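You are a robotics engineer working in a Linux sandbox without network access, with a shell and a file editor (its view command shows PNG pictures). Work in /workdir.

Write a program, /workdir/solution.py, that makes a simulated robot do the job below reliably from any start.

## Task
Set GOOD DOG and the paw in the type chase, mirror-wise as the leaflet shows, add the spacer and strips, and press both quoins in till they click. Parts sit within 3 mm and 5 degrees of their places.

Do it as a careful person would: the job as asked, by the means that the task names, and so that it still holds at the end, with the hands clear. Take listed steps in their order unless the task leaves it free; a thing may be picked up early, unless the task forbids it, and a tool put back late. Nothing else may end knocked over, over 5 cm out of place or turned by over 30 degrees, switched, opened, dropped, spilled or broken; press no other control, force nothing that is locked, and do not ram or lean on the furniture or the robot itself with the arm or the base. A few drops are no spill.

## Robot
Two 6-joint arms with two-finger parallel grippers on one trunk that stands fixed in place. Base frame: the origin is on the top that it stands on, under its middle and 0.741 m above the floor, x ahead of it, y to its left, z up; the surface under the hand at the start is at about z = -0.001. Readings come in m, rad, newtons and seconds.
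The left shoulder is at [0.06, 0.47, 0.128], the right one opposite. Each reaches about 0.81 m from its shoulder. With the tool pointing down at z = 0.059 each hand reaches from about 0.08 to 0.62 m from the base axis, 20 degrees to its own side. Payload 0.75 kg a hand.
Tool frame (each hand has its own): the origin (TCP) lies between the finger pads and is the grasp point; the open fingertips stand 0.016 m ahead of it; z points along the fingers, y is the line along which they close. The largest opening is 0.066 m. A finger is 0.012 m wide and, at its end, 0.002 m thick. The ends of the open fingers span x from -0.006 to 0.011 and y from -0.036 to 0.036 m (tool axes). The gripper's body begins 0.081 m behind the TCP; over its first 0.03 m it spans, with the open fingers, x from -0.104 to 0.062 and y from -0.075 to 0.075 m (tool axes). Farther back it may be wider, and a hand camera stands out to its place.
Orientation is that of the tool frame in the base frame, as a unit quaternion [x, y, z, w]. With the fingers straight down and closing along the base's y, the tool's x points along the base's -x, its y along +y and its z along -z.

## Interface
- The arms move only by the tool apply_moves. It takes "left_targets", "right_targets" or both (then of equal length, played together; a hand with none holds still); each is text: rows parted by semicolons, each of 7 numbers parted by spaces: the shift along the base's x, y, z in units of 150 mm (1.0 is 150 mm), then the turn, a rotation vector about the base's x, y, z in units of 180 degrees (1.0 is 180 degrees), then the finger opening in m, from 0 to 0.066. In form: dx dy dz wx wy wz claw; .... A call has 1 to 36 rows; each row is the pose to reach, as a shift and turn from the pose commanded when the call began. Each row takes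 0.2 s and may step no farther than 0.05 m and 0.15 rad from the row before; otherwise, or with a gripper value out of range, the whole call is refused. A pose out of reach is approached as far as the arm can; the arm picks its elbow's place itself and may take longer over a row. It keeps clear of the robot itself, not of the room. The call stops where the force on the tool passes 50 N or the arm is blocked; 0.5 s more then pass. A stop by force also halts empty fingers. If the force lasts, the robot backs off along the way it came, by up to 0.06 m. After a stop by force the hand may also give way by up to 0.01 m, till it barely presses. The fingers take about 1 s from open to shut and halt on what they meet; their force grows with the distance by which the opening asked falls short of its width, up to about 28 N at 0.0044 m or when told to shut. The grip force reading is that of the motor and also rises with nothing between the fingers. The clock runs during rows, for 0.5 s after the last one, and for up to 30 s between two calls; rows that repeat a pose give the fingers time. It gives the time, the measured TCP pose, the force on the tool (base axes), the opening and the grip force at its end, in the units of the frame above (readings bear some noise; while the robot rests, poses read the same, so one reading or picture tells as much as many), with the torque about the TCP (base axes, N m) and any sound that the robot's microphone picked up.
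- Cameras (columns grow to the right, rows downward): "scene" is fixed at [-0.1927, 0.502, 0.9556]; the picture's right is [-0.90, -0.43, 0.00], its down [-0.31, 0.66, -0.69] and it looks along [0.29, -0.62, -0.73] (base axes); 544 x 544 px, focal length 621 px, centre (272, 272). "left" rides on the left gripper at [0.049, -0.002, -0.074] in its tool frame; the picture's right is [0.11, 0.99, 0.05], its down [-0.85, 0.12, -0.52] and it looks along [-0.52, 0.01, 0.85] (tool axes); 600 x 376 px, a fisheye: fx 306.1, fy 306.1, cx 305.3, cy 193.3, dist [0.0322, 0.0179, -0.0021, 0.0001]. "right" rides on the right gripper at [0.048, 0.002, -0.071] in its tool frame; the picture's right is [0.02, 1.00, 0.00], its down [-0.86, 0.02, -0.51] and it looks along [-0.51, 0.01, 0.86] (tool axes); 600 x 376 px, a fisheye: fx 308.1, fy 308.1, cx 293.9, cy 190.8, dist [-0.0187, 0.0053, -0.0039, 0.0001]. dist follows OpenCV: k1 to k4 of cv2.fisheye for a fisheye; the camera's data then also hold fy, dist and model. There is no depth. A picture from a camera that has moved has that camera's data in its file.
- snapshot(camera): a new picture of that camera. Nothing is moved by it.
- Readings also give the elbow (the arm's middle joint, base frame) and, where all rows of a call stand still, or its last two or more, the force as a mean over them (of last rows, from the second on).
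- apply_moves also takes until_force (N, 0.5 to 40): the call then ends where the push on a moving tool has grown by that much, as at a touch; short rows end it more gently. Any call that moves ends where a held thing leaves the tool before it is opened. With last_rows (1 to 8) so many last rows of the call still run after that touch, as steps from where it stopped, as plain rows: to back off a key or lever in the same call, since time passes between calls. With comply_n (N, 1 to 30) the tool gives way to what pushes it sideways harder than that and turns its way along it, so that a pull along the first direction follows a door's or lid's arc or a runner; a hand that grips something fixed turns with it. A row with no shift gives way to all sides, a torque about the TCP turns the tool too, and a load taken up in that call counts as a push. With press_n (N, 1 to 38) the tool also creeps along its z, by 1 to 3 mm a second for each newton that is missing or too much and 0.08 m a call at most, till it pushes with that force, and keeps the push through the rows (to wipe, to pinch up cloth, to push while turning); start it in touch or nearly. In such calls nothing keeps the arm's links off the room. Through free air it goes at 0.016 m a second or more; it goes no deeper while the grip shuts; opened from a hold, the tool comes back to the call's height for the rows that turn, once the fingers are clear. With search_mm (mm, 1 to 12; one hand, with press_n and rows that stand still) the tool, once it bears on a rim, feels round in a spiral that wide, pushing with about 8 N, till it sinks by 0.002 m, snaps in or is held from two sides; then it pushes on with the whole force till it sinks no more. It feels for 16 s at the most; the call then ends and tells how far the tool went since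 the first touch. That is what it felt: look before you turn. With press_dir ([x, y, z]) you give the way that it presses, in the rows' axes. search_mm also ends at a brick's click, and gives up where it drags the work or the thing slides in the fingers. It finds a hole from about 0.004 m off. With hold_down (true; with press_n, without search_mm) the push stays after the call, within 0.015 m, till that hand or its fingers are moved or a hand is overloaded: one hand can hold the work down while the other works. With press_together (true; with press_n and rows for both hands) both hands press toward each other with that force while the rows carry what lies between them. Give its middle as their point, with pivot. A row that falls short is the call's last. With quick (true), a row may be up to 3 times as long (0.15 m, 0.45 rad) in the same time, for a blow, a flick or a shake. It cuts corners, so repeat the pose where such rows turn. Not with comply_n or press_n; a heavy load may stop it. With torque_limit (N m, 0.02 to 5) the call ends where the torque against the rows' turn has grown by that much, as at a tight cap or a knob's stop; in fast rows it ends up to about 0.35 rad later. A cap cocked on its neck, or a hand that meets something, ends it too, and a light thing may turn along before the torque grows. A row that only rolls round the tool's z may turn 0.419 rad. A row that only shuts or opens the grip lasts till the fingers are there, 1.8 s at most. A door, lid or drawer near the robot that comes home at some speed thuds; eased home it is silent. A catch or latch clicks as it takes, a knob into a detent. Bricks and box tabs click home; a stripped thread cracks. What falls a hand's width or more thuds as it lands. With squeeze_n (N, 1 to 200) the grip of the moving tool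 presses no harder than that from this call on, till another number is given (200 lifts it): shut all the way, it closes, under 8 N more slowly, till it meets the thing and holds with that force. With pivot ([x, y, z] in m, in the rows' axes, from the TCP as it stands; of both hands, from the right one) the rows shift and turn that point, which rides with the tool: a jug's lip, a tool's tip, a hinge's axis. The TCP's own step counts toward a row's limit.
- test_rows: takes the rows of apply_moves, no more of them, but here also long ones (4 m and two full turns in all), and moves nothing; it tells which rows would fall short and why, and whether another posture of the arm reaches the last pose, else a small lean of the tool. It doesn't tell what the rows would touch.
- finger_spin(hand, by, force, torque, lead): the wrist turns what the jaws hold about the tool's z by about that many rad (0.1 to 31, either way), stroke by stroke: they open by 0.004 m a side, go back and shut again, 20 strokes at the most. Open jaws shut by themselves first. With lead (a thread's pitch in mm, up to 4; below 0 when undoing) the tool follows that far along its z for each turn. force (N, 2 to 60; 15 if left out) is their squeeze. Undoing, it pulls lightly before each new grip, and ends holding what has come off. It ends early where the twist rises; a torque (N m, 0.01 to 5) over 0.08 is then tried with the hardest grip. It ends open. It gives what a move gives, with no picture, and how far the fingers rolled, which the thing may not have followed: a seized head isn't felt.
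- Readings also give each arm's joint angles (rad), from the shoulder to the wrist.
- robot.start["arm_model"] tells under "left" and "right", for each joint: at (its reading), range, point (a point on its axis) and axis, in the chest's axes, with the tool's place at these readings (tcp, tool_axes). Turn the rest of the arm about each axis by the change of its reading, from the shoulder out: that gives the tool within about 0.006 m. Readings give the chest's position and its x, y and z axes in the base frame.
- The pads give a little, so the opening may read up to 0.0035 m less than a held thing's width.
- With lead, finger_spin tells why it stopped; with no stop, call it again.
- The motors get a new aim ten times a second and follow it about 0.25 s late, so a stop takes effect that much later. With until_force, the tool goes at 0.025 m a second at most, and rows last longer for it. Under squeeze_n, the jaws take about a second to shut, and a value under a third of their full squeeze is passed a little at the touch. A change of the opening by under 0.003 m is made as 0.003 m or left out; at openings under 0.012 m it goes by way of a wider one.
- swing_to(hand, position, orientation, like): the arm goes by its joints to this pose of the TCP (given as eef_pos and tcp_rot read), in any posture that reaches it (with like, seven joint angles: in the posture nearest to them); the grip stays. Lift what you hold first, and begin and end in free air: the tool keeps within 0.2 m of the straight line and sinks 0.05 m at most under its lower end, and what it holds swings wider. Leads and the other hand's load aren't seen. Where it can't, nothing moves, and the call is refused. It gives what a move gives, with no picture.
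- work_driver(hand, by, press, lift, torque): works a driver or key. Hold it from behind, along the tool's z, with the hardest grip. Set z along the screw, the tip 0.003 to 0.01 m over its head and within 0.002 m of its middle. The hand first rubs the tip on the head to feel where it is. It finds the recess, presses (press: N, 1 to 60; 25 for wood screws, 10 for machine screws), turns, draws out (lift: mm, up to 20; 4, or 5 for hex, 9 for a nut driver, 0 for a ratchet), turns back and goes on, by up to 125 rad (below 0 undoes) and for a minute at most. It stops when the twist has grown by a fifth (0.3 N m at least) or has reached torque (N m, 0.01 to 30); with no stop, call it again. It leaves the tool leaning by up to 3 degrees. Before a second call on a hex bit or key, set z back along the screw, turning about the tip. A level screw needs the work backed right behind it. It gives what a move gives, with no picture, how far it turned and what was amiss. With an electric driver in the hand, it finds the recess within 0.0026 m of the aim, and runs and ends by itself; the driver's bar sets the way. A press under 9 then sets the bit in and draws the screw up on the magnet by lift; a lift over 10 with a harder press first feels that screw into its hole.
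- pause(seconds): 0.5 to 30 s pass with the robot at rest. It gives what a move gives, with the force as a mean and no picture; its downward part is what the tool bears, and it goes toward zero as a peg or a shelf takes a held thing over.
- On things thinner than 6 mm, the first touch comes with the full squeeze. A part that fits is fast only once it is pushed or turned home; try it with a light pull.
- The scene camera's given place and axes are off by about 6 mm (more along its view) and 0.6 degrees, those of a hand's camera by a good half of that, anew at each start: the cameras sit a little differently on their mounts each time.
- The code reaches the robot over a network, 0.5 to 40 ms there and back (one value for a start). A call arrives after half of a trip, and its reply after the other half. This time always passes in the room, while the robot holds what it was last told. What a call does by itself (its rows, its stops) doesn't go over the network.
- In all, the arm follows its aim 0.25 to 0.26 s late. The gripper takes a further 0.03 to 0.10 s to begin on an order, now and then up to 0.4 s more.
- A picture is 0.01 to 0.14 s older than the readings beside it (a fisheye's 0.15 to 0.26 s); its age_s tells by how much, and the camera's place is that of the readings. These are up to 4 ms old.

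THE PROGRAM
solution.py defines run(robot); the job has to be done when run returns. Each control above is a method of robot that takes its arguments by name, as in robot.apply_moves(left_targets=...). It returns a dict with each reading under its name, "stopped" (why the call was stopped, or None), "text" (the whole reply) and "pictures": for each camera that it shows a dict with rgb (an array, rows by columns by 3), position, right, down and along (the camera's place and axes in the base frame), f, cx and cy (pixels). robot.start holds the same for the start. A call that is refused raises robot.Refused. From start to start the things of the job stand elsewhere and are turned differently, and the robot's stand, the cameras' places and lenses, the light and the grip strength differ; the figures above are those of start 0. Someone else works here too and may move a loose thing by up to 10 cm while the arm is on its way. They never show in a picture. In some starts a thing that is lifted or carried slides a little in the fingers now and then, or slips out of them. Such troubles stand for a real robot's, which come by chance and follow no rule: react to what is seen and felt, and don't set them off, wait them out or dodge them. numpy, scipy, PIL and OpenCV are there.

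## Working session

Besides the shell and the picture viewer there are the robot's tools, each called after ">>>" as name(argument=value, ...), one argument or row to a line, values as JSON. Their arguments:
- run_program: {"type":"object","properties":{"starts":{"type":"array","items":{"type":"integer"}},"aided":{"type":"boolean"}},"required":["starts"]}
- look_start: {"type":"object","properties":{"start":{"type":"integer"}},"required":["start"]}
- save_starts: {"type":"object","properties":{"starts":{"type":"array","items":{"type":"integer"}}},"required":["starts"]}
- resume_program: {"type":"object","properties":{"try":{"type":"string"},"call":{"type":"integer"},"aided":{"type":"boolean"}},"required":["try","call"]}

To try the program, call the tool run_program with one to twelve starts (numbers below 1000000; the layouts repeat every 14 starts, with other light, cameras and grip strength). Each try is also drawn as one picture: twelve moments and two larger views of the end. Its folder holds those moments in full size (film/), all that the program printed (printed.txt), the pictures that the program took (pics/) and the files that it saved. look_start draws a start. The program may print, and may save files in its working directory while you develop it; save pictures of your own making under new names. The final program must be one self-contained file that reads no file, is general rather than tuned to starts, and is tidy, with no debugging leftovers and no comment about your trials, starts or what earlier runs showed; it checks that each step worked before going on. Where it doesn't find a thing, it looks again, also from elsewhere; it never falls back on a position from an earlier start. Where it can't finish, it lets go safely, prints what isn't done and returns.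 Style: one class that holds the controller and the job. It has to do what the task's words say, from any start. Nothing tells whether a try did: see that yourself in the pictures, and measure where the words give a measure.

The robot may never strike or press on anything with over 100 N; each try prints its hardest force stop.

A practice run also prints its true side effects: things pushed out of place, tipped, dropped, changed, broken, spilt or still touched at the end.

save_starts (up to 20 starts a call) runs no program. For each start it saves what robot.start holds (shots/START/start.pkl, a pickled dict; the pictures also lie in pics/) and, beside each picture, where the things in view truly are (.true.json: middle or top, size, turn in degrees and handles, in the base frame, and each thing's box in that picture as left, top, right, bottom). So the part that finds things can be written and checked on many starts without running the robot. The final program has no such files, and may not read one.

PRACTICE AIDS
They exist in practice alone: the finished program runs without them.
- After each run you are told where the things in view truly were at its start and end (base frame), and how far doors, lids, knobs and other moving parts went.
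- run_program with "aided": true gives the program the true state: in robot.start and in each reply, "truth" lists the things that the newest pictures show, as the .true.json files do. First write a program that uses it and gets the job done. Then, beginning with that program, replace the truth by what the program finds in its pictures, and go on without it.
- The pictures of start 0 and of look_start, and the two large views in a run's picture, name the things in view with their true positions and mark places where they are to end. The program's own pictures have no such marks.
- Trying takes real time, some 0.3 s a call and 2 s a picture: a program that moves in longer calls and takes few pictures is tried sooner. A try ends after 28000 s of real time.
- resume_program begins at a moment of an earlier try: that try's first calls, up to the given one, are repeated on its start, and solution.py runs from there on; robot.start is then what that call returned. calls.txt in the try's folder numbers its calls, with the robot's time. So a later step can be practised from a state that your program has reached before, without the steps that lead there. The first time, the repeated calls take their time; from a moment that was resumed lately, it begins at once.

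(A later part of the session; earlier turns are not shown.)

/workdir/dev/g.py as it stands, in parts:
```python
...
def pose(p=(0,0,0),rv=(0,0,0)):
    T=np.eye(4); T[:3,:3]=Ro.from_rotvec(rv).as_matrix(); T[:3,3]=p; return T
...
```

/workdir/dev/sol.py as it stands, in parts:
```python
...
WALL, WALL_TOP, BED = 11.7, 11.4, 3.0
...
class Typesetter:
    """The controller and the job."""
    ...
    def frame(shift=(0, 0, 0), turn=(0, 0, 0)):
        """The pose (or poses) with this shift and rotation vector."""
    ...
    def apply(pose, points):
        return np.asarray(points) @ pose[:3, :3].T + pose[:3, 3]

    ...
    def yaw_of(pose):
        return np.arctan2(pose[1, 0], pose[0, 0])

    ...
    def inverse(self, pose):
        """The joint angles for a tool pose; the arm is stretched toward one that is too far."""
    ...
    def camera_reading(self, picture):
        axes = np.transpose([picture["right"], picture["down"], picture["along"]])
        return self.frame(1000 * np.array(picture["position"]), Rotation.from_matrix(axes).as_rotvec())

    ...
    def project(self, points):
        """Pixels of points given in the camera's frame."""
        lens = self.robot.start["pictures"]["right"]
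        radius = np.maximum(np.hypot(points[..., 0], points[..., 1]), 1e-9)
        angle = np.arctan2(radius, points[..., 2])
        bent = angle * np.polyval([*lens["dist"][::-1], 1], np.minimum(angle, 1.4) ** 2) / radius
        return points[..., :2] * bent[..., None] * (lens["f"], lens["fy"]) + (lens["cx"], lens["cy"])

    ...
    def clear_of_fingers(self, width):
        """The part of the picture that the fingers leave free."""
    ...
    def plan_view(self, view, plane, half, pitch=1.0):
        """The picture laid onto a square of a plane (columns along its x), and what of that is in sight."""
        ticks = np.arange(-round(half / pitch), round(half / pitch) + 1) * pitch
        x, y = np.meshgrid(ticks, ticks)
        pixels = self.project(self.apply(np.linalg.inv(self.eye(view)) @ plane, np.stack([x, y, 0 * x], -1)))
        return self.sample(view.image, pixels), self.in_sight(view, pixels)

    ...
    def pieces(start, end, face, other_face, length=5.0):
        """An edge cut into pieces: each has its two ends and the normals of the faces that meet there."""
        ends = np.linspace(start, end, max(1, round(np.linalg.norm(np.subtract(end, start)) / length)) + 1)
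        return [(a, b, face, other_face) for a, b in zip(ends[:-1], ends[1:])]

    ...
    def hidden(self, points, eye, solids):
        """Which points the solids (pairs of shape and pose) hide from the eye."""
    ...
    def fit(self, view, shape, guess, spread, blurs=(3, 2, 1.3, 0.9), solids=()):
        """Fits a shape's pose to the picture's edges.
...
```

```bash
cd /workdir/dev
cat > off.py <<'E'
import pickle,glob,cv2,numpy as np,time,sys
from types import SimpleNamespace as NS
import sol
from sol import *
np.set_printoptions(suppress=True,linewidth=200,precision=2)
def load(d,final=True):
    f=glob.glob('/workdir/runs/*'+d+'/log.pkl'); D=pickle.load(open(sorted(f)[-1],'rb'))
    s=Typesetter(NS(start=D['start'])); s.__dict__.update(D['state']); s.D=D; s.sightings=D['sightings']
    return s
def view(s,i,state=False):
    l=s.D['log'][i]
    if state: s.__dict__.update(l['state'])
    return NS(image=cv2.imdecode(l['image'],1).astype(np.float32),joints=l['joints'],width=l['width'],clear=s.clear_of_fingers(l['width']),truth=l['truth'])
def br(im,top=None):
    top=top or np.percentile(im,99.5)*1.05
    return np.ascontiguousarray(np.clip(255*(np.maximum(im,0)/top)**0.7,0,255).astype(np.uint8)[:,:,::-1])
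def grid(ims,n,f='a'):
    ims=list(ims)+[ims[0]*0]*(-len(ims)%n); cv2.imwrite('/workdir/v/%s.png'%f,np.vstack([np.hstack(ims[j:j+n]) for j in range(0,len(ims),n)]))
def draw(s,v,im,shape,pose,col=(0,255,0),z=1):
    eye=s.eye(v); P=s.apply(pose,shape.edges[:,:2].mean(1)*s.scale); ok=~s.hidden(P,eye[:3,3],[(shape,pose)])
    for p in s.project(s.apply(np.linalg.inv(eye),P[ok])): cv2.circle(im,tuple(np.int32(((p+.5)*z-.5)*16)),12,col,-1,cv2.LINE_AA,4)
E
cat > t.py <<'E'
from off import *
s=load('008_start0'); log,T,am=pickle.load(open('../runs/004_start0/log.pkl','rb'))
def box(w,d,h):
    E=[]; c=np.array([(-w,-d,0),(w,-d,0),(w,d,0),(-w,d,0)])/2
    for a,b in zip(c,np.roll(c,-1,0)):
        f=np.cross(b-a,Z)/np.linalg.norm(b-a); E+=s.pieces(a+Z*h/2,b+Z*h/2,f,Z)+s.pieces(a-Z*h/2,b-Z*h/2,f,f)+s.pieces(b-Z*h/2,b+Z*h/2,f,np.cross(Z,f))
    return NS(edges=np.array(E),boxes=np.array([[(-w/2,-d/2,-h/2),(w/2,d/2,h/2)]]))
ims=[]
def one(s,v,t,w,R=14):
    sh=box(w,26,22); best=None
    for dx in range(-R,R+1,4):
        for dy in range(-R,R+1,4):
            f=s.fit(v,sh,s.frame((t['centre'][0]*1000+dx-6*(R>10),t['centre'][1]*1000+dy+4*(R>10),s.table+11*s.scale),Z*np.radians(t['yaw'])),(10,10,3,.005,.005,.1),(5,3,2,1.3,.9))
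            if best is None or f.support>best.support: best=f
    o=[round(s.fit(v,box(w,26,h),best.pose@s.frame(Z*(22-h)/2*s.scale),(1,1,1,.005,.005,.1),(1,.7)).support,2) for h in (19,20,21,22,23)]
    print(t['name'],best.support.round(2),best.pose[:3,3]-np.array(t['centre'])*1000,round(np.degrees(s.yaw_of(best.pose))-t['yaw'],1),np.array(o))
    im,_=s.plan_view(v,best.pose@s.frame(Z*12.2*s.scale),15*s.scale,s.scale/12); im=br(im[::-1])
    for k in range(-15,16):
        for j in range(-15,16): 
            if k%2==0 and j%2==0: cv2.circle(im,(180+12*k,180+12*j),2 if k%10==0 and j%10==0 else 1,(0,255,0) if k and j else (255,255,0),-1)
    ims.append(im)
for i,k,w in ((24,5,24),(27,4,26),(35,7,22),(26,5,24),(29,4,26),(33,7,22)):
    p=log[i]['pic']; v=NS(image=p['rgb'].astype(np.float32),joints=s.inverse(s.camera_reading(p)@np.linalg.inv(s.bracket)),width=66,clear=s.clear_of_fingers(66))
    one(s,v,T[k],w)
s=load('009_start3'); T=s.D['start']['truth']
for i in range(3,11):
    v=view(s,i); t=T[6]; q=s.apply(np.linalg.inv(s.eye(v)),np.array(t['centre'])*1000); print(i,q,s.project(q))
one(s,view(s,7),T[6],26,8); one(s,view(s,9),T[6],26,8)
grid([ims[i] for i in (0,1,2,6,3,4,5,7)],4)
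E
python3 t.py
```

```text
letter g block 0.74 [-15.05   9.32  -2.06] 1.2 [0.64 0.67 0.69 0.7  0.69]
paw type block 0.87 [-10.36   4.18  -1.06] 1.3 [0.77 0.81 0.84 0.86 0.86]
letter d block 0.71 [-4.53  8.44 -0.85] 1.6 [0.61 0.64 0.68 0.71 0.72]
letter g block 0.67 [-15.15   8.92  -0.68] 1.5 [0.69 0.67 0.65 0.63 0.61]
paw type block 0.85 [-10.47   4.64  -1.3 ] 1.1 [0.77 0.81 0.84 0.84 0.83]
letter d block 0.76 [-4.53  8.03 -0.32] 0.5 [0.78 0.78 0.77 0.74 0.71]
3 [ -13.51 -200.38  156.14] [271.78 -68.77]
4 [ -97.37 -131.92  111.81] [119.6  -33.35]
5 [ -21.71 -153.49   49.42] [ 235.29 -187.59]
6 [  69.68 -118.71   70.15] [456.21 -86.56]
7 [125.68 -75.42 119.09] [512.39  63.47]
8 [106.57 -36.72 217.04] [419.39 152.41]
9 [ 26.25  27.31 214.  ] [324.3 233.1]
10 [ 124.57 -128.38  219.29] [427.17  55.42]
letter o block 0.79 [-0.27  3.08 -5.59] 1.0 [0.72 0.72 0.77 0.76 0.69]
letter o block 0.61 [4.33 3.19 1.19] 0.6 [0.54 0.56 0.53 0.55 0.62]
```

View /workdir/v/a.png

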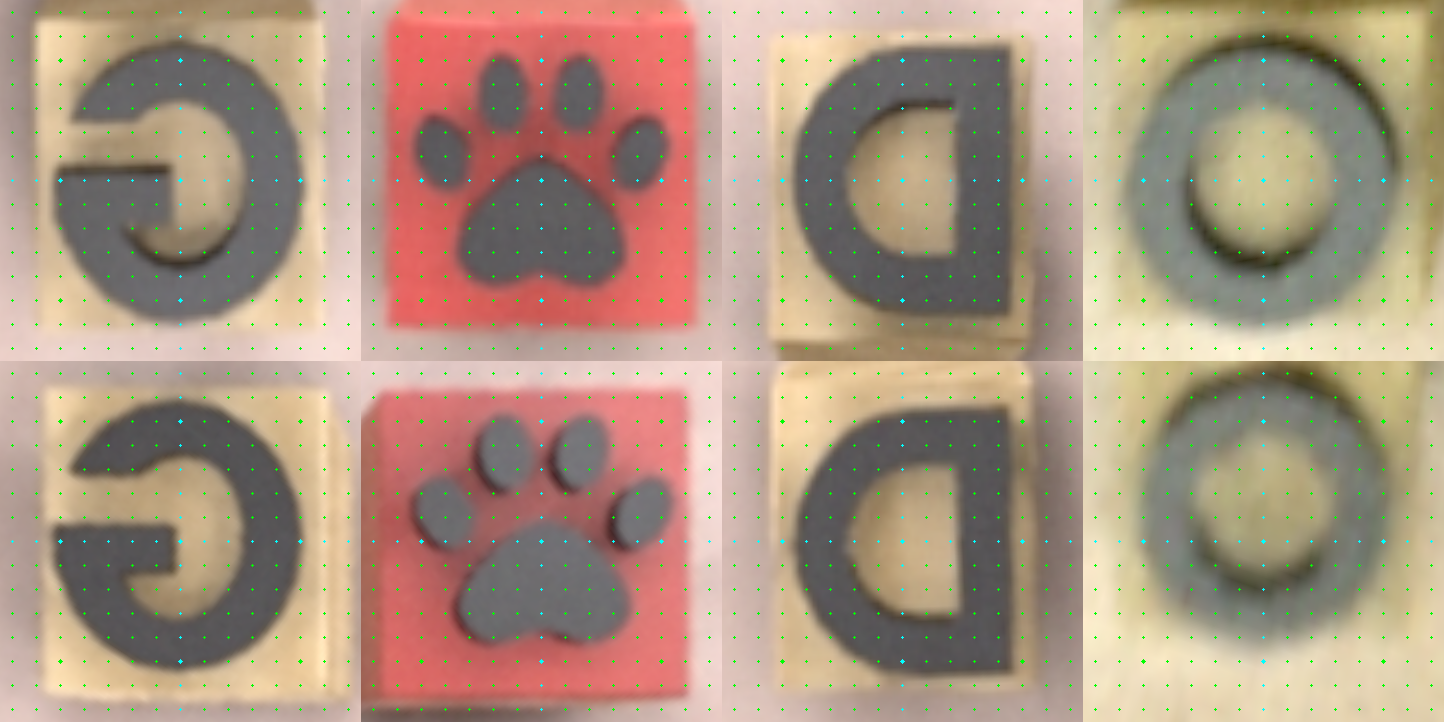

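```bash
cd /workdir/dev; ls -la . src; cat build.py hook.py off.py x1.py
```

```text
.:
total 112
drwxr-xr-x 3 agent agent  4096 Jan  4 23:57 .
drwxr-xr-x 8 agent agent  4096 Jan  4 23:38 ..
-rw-r--r-- 1 agent agent  3762 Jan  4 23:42 ba.pkl
-rw-r--r-- 1 agent agent  5179 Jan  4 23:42 ba.py
-rw-r--r-- 1 agent agent  3786 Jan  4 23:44 ba2.pkl
-rw-r--r-- 1 agent agent  3742 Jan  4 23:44 ba2.py
-rw-r--r-- 1 agent agent  1319 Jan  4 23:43 base0.py
-rw-r--r-- 1 agent agent   302 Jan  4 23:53 build.py
-rw-r--r-- 1 agent agent  1203 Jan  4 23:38 cam.py
-rw-r--r-- 1 agent agent  2821 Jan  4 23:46 fing.py
-rw-r--r-- 1 agent agent  1647 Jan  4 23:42 g.py
-rw-r--r-- 1 agent agent  1609 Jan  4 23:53 hook.py
-rw-r--r-- 1 agent agent  1101 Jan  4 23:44 kin.py
-rw-r--r-- 1 agent agent  1047 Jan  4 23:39 leaf.py
-rw-r--r-- 1 agent agent  1279 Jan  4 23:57 off.py
-rw-r--r-- 1 agent agent 28576 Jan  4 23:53 sol.py
drwxr-xr-x 2 agent agent  4096 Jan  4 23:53 src
-rw-r--r-- 1 agent agent  1967 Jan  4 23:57 t.py
-rw-r--r-- 1 agent agent  1686 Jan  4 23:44 trk.py
-rw-r--r-- 1 agent agent   605 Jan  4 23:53 x1.py

src:
total 48
drwxr-xr-x 2 agent agent  4096 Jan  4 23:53 .
drwxr-xr-x 3 agent agent  4096 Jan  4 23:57 ..
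-rw-r--r-- 1 agent agent  1105 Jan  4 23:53 a_head.py
-rw-r--r-- 1 agent agent  6301 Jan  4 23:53 b_geo.py
-rw-r--r-- 1 agent agent  4307 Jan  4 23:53 c_move.py
-rw-r--r-- 1 agent agent 10273 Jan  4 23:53 d_cam.py
-rw-r--r-- 1 agent agent  6591 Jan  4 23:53 e_calib.py
import sys,glob,os
d=os.path.dirname(os.path.abspath(__file__))
s=''.join(open(f).read() for f in sorted(glob.glob(d+'/src/*.py'))).rstrip()+'\n'
open(d+'/sol.py','w').write(s)
for f in sys.argv[1:]: s+='\n\n'+open(d+'/'+f).read()
open(d+'/../solution.py','w').write(s)
compile(s,'solution.py','exec')
import pickle as _pk, copy as _cp, time as _tm, traceback as _tb, sys as _sys
np.set_printoptions(suppress=True,linewidth=200,precision=2)
class _Spy:
    def __init__(s,r): s._r=r; s.start=r.start; s.Refused=r.Refused; s.truth=r.start.get('truth'); s.n=0; s.calls=[]
    def __getattr__(s,k):
        def f(**a):
            o=getattr(s._r,k)(**a); s.n+=1
            if o.get('truth'): s.truth=o['truth']
            s.calls.append((s.n,k,a,{x:y for x,y in o.items() if x not in('pictures','truth')}))
            return o
        return f
class Dev(Typesetter):
    def __init__(s,r):
        s.log=[]; s.out=open('trace.txt','w'); super().__init__(_Spy(r))
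    def say(s,*a): print('[%d/%d %.0fs]'%(s.robot.n,len(s.log)-1,s.reply['time']),*a,file=s.out,flush=True)
    def state(s): return _cp.deepcopy({k:v for k,v in s.__dict__.items() if k not in('robot','log','out','reply','chase_shape','shapes','sightings')})
    def look(s):
        v=super().look()
        s.log.append(dict(image=v.image.astype(np.uint8),joints=v.joints,width=v.width,truth=s.robot.truth,n=s.robot.n,by=_sys._getframe(1).f_code.co_name,state=s.state()))
        return v
    def dump(s):
        for l in s.log: l['image']=cv2.imencode('.png',l['image'])[1]
        _pk.dump(dict(log=s.log,start=s.robot.start,state=s.state(),sightings=s.sightings,calls=s.robot.calls),open('log.pkl','wb'))
def run(robot):
    s=Dev(robot); t=_tm.time(); c=_tm.process_time()
    try: main(s)
    except Exception: print(_tb.format_exc()[-900:])
    s.dump(); print('real %.0f cpu %.0f looks %d'%(_tm.time()-t,_tm.process_time()-c,len(s.log)))
import pickle,glob,cv2,numpy as np,time,sys
from types import SimpleNamespace as NS
import sol
from sol import *
np.set_printoptions(suppress=True,linewidth=200,precision=2)
def load(d,final=True):
    f=glob.glob('/workdir/runs/*'+d+'/log.pkl'); D=pickle.load(open(sorted(f)[-1],'rb'))
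    s=Typesetter(NS(start=D['start'])); s.__dict__.update(D['state']); s.D=D; s.sightings=D['sightings']
    return s
def view(s,i,state=False):
    l=s.D['log'][i]
    if state: s.__dict__.update(l['state'])
    return NS(image=cv2.imdecode(l['image'],1).astype(np.float32),joints=l['joints'],width=l['width'],clear=s.clear_of_fingers(l['width']),truth=l['truth'])
def br(im,top=None):
    top=top or np.percentile(im,99.5)*1.05
    return np.ascontiguousarray(np.clip(255*(np.maximum(im,0)/top)**0.7,0,255).astype(np.uint8)[:,:,::-1])
def grid(ims,n,f='a'):
    ims=list(ims)+[ims[0]*0]*(-len(ims)%n); cv2.imwrite('/workdir/v/%s.png'%f,np.vstack([np.hstack(ims[j:j+n]) for j in range(0,len(ims),n)]))
def draw(s,v,im,shape,pose,col=(0,255,0),z=1):
    eye=s.eye(v); P=s.apply(pose,shape.edges[:,:2].mean(1)*s.scale); ok=~s.hidden(P,eye[:3,3],[(shape,pose)])
    for p in s.project(s.apply(np.linalg.inv(eye),P[ok])): cv2.circle(im,tuple(np.int32(((p+.5)*z-.5)*16)),12,col,-1,cv2.LINE_AA,4)
def main(s):
    s.park_left_arm()
    s.find_chase()
    print((s.calibration[:9]*1000).round(),s.calibration[9:12],s.calibration[15:19],round(s.scale,4),len(s.sightings))
    for x,y,yaw in [(430,20,.3),(310,20,.2),(170,10,.6),(110,-140,1.0),(80,-290,1.3),(210,-290,.8),(220,-420,.2),(330,-380,0),(440,-370,0),(440,-180,0)]:
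        h=s.viewpoint((x,y,0),250,yaw)
        for lean in (0,.1,.2,.3,.4,.5):
            h=s.viewpoint((x,y,0),250,yaw,(lean*.8,-lean*.6,0))
            if s.reachable(h): break
        s.move(h); s.look(); s.say(x,y,lean,s.hand[:3,3]-h[:3,3],s.reply['stopped'],s.droop*1000)
```

```bash
cd /workdir/dev/src; cat a_head.py b_geo.py c_move.py
```

```text
"""Sets GOOD DOG and the paw in the type chase and locks the forme with its two quoins.

The right arm does the job and is guided by its own camera. Lengths are in mm, angles in rad,
poses are 4 x 4 matrices. The hand's frame is the tool frame moved to between the fingertips.
The chase's frame lies in the middle of its bed: x to the right and y to the top, as on the
leaflet. A part's frame lies in the middle of its body. The kit's measures are nominal; how
much larger or smaller this kit is, is measured.
"""
from itertools import product
from types import SimpleNamespace as Record

import cv2
import numpy as np
from scipy.ndimage import gaussian_filter1d
from scipy.optimize import least_squares
from scipy.spatial.transform import Rotation

X, Y, Z = np.eye(3)

# The hand.
OPEN = 66.0
TIP = np.array([3.0, 0.0, 15.8])
DOWN = np.diag([-1.0, 1.0, -1.0, 1.0])

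# The chase: half its inner size, its walls, and the ribs that guide the quoins.
HALF_X, HALF_Y = 64.0, 46.85
WALL, WALL_TOP, BED = 11.7, 11.4, 3.0
RIB_WIDTH, RIB_LENGTH = 4.2, 9.0
FOOT_RIBS, SIDE_RIBS = (-41.55, 17.97), (-5.32, 33.9)


class Typesetter:
    """The controller and the job."""

    def __init__(self, robot):
        self.robot = robot
        self.reply = robot.start
        arm = robot.start["arm_model"]["right"]
        points = 1000 * (np.array(arm["point"] + [arm["tcp"]]) + robot.start["chest position"])
        self.shoulder = points[1]
        upper, fore, hand = np.diff(points[[1, 3, 5, 7]], axis=0)
        self.links = np.linalg.norm([upper, fore, hand], axis=1)
        outward = np.array([np.cos(arm["at"][0]), np.sin(arm["at"][0]), 0])
        self.crank = np.arctan2(upper @ outward, upper[2]) - arm["at"][1]
        self.limits = np.array(arm["range"])[[0, 1, 3, 4, 5, 6]].T

        # A joint rests `droop` off its command, and trails it by `play` the way it last went.
        self.command = self.frame(self.reading()[:3, 3]) @ DOWN
        self.droop = np.zeros(6)
        self.play = np.array([0.0035, 0.014, 0.009, 0.003, 0.003, 0.003])
        self.heading = np.zeros(6)
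        self.opening = OPEN

        # Joint offsets (5), flex (4), flange (6), the chase's place and turn (4), the kit's scale.
        self.calibration = np.r_[np.zeros(19), 1.0]
        self.bracket = np.linalg.inv(self.reading()) @ self.camera_reading(robot.start["pictures"]["right"])
        self.mount = self.frame(-TIP) @ self.bracket
        self.sightings = []
        self.chase = None
        self.chase_shape = self.make_chase()
        self.leaflet = None
        self.parts = []

    # ------------------------------------------------------------------ poses

    @staticmethod
    def frame(shift=(0, 0, 0), turn=(0, 0, 0)):
        """The pose (or poses) with this shift and rotation vector."""
        shift, turn = np.broadcast_arrays(np.asarray(shift, float), np.asarray(turn, float))
        pose = np.zeros(shift.shape[:-1] + (4, 4))
        pose[..., :3, :3] = Rotation.from_rotvec(turn.copy()).as_matrix()
        pose[..., :3, 3] = shift
        pose[..., 3, 3] = 1
        return pose

    @staticmethod
    def difference(a, b):
        """Shift and rotation vector from pose a to pose b, in a's axes."""
        step = np.linalg.inv(a) @ b
        return np.concatenate([step[..., :3, 3], Rotation.from_matrix(step[..., :3, :3]).as_rotvec()], -1)

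    @staticmethod
    def apply(pose, points):
        return np.asarray(points) @ pose[:3, :3].T + pose[:3, 3]

    @staticmethod
    def yaw_of(pose):
        return np.arctan2(pose[1, 0], pose[0, 0])

    # ------------------------------------------------------------------ the arm

    def reading(self):
        """The tool's pose as the motors tell it."""
        return self.frame(1000 * np.array(self.reply["right_eef_pos"]),
                          Rotation.from_quat(self.reply["right_tcp_rot"]).as_rotvec())

    def forward(self, joints):
        """The tool's pose at these joint angles."""
        waist, lift, elbow = np.moveaxis(joints[..., :3], -1, 0)
        upper = Rotation.from_euler("ZY", np.stack([waist, lift + self.crank], -1))
        fore = Rotation.from_euler("ZY", np.stack([waist, lift + elbow], -1))
        tool = fore * Rotation.from_euler("ZYZ", joints[..., 3:])
        place = self.shoulder + sum(turn.apply(Z * link) for turn, link in zip((upper, fore, tool), self.links))
        return self.frame(place, tool.as_rotvec())

    def inverse(self, pose):
        """The joint angles for a tool pose; the arm is stretched toward one that is too far."""
        upper, fore, hand = self.links
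        x, y, z = np.moveaxis(pose[..., :3, 3] - hand * pose[..., :3, 2] - self.shoulder, -1, 0)
        span = np.sqrt(x * x + y * y + z * z)
        slope = np.arctan2(np.hypot(x, y), z)
        rise = np.arccos(np.clip((upper ** 2 + span ** 2 - fore ** 2) / (2 * upper * span), -1, 1))
        fall = np.arccos(np.clip((fore ** 2 + span ** 2 - upper ** 2) / (2 * fore * span), -1, 1))
        waist, lift = np.arctan2(y, x), slope - rise - self.crank
        forearm = Rotation.from_euler("ZY", np.stack([waist, slope + fall], -1))
        wrist = (forearm.inv() * Rotation.from_matrix(pose[..., :3, :3])).as_euler("ZYZ")
        return np.concatenate([np.stack([waist, lift, slope + fall - lift], -1), wrist], -1)

    def joint_errors(self, joints, calibration):
        """How far the joints truly are from their readings: an offset, and a flex under weight."""
        lift, elbow, roll, pitch = np.moveaxis(joints[..., 1:5], -1, 0)
        fore = np.sin(lift + elbow)
        hand = fore * np.cos(pitch) * np.cos(roll) + np.cos(lift + elbow) * np.sin(pitch)
        load = np.stack([np.sin(lift + self.crank) + 0.7 * fore, fore, -fore * np.sin(pitch) * np.sin(roll), hand], -1)
        errors = np.zeros_like(joints)
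        errors[..., 1:] = calibration[:5]
        errors[..., 1:5] += calibration[5:9] * load
        return errors

    def hand_at(self, joints, calibration=None):
        """Where the hand truly is at these joint readings."""
        calibration = self.calibration if calibration is None else calibration
        flange = self.frame(TIP + calibration[9:12], calibration[12:15])
        return self.forward(joints + self.joint_errors(joints, calibration)) @ flange

    def joints_for(self, hand):
        """The joint readings at which the hand truly has this pose."""
        flange = self.frame(TIP + self.calibration[9:12], self.calibration[12:15])
        true = self.inverse(hand @ np.linalg.inv(flange))
        return true - self.joint_errors(true - self.joint_errors(true, self.calibration), self.calibration)

    def reachable(self, hand):
        joints = self.joints_for(hand)
        wrist = hand[..., :3, 3] - (self.links[2] + TIP[2]) * hand[..., :3, 2] - self.shoulder
        inside = (joints > self.limits[0] + 0.08) & (joints < self.limits[1] - 0.08)
        return inside.all(-1) & (joints[..., 4] > 0.3) & (np.linalg.norm(wrist, axis=-1) < self.links[:2].sum() - 15)

    @property
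    def joints(self):
        return self.inverse(self.reading())

    @property
    def hand(self):
        return self.hand_at(self.joints)

    @property
    def width(self):
        return 1000 * self.reply["right_width"]

    @property
    def scale(self):
        return self.calibration[19]

    @property
    def table(self):
        return self.calibration[17] - BED * self.scale

    # ------------------------------------------------------------------ moving

    def line(self, start, goal, step):
        """Hand poses from start (left out) to goal, at most `step` apart, the wrist within its range."""
        first, last = self.joints_for(start), self.joints_for(goal)
        shift = goal[:3, 3] - start[:3, 3]
        probe = self.hand_at(np.linspace(first, last, 9))
        turn = 8 * np.linalg.norm(self.difference(probe[:-1], probe[1:])[:, 3:], axis=1).max()
        count = int(max(np.linalg.norm(shift) / step, turn / 0.11)) + 1
        share = np.arange(1, count + 1)[:, None] / count
        poses = self.hand_at(first + share * (last - first))
        poses[:, :3, 3] = start[:3, 3] + share * shift
        return list(poses)

    def send(self, commands, **options):
        """Plays tool commands; tells whether they ran to their end."""
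        for begin in range(0, len(commands), 24):
            rows = []
            for command in commands[begin:begin + 24]:
                turn = Rotation.from_matrix(command[:3, :3] @ self.command[:3, :3].T).as_rotvec()
                row = *(command[:3, 3] - self.command[:3, 3]) / 150, *turn / np.pi, self.opening / 1000
                rows.append(" ".join(f"{value:.7f}" for value in row))
            self.reply = self.robot.apply_moves(right_targets=";".join(rows), **options)
            self.command = command
            if self.reply["stopped"]:
                self.command = self.forward(self.joints - self.droop + self.play * self.heading)
                return False
        return True

    def follow(self, poses, free=True, rest=1):
        """Leads the hand through poses, making up for droop and play. In free air it learns the droop."""
        goals = self.joints_for(np.array(poses))
        before, run = self.joints, np.zeros(6)
        commands = [self.command]
        for goal in goals:
            moving = abs(goal - before) > 0.0006
            heading = np.where(moving, np.sign(goal - before), self.heading)
            run = np.where(heading == self.heading, run, 0) + moving * abs(goal - before)
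            before, self.heading = np.where(moving, goal, before), heading
            command = self.forward(goal - self.droop + self.play * heading)
            step = self.difference(commands[-1], command)
            pieces = int(max(np.linalg.norm(step[:3]) / 48, np.linalg.norm(step[3:]) / 0.125)) + 1
            share = np.arange(1, pieces + 1)[:, None] / pieces
            commands += list(commands[-1] @ self.frame(share * step[:3], share * step[3:]))
        done = self.send(commands[1:] + commands[-1:] * rest)
        if done and free:
            miss = self.joints - goals[-1]
            self.droop += np.clip(miss, -0.03, 0.03) * np.where(run > 0.02, 0.8, 0.5)
        return done

    def move(self, *goals, step=25.0, free=True):
        """Moves the hand in straight lines through the goals."""
        poses = [self.hand]
        for goal in goals:
            poses += self.line(poses[-1], goal, step)
        return self.follow(poses[1:], free)

    def settle(self, goal, within=0.6, tries=4):
        """Corrects the hand's place in free air till it is close to the goal."""
        for _ in range(tries):
            if np.linalg.norm((self.hand[:3, 3] - goal[:3, 3]) * [1, 1, 0.7]) < within:
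                break
            if not self.move(goal):
                return False
        return True

    def grip(self, opening):
        self.opening = float(np.clip(opening, 0, OPEN))
        self.send([self.command] * 3)

    def upright(self, place, yaw):
        """The hand pointing down at a place, its camera looking along yaw."""
        return self.frame(place, Z * yaw) @ DOWN

    def park_left_arm(self):
        """Takes the idle hand to its own side if it hangs over the work."""
        place = np.array(self.reply["left_eef_pos"])
        if place[1] > 0.35:
            return
        up = Z * max(0.0, 0.32 - place[2])
        aside = np.array([0.30 - place[0], 0.42 - place[1], up[2]])
        shifts = np.vstack([np.linspace(0 * up, up, 6)[1:], np.linspace(up, aside, 21)[1:]]) / 0.15
        rows = [f"{x:.5f} {y:.5f} {z:.5f} 0 0 0 {OPEN / 1000}" for x, y, z in shifts]
        self.reply = self.robot.apply_moves(left_targets=";".join(rows))
```

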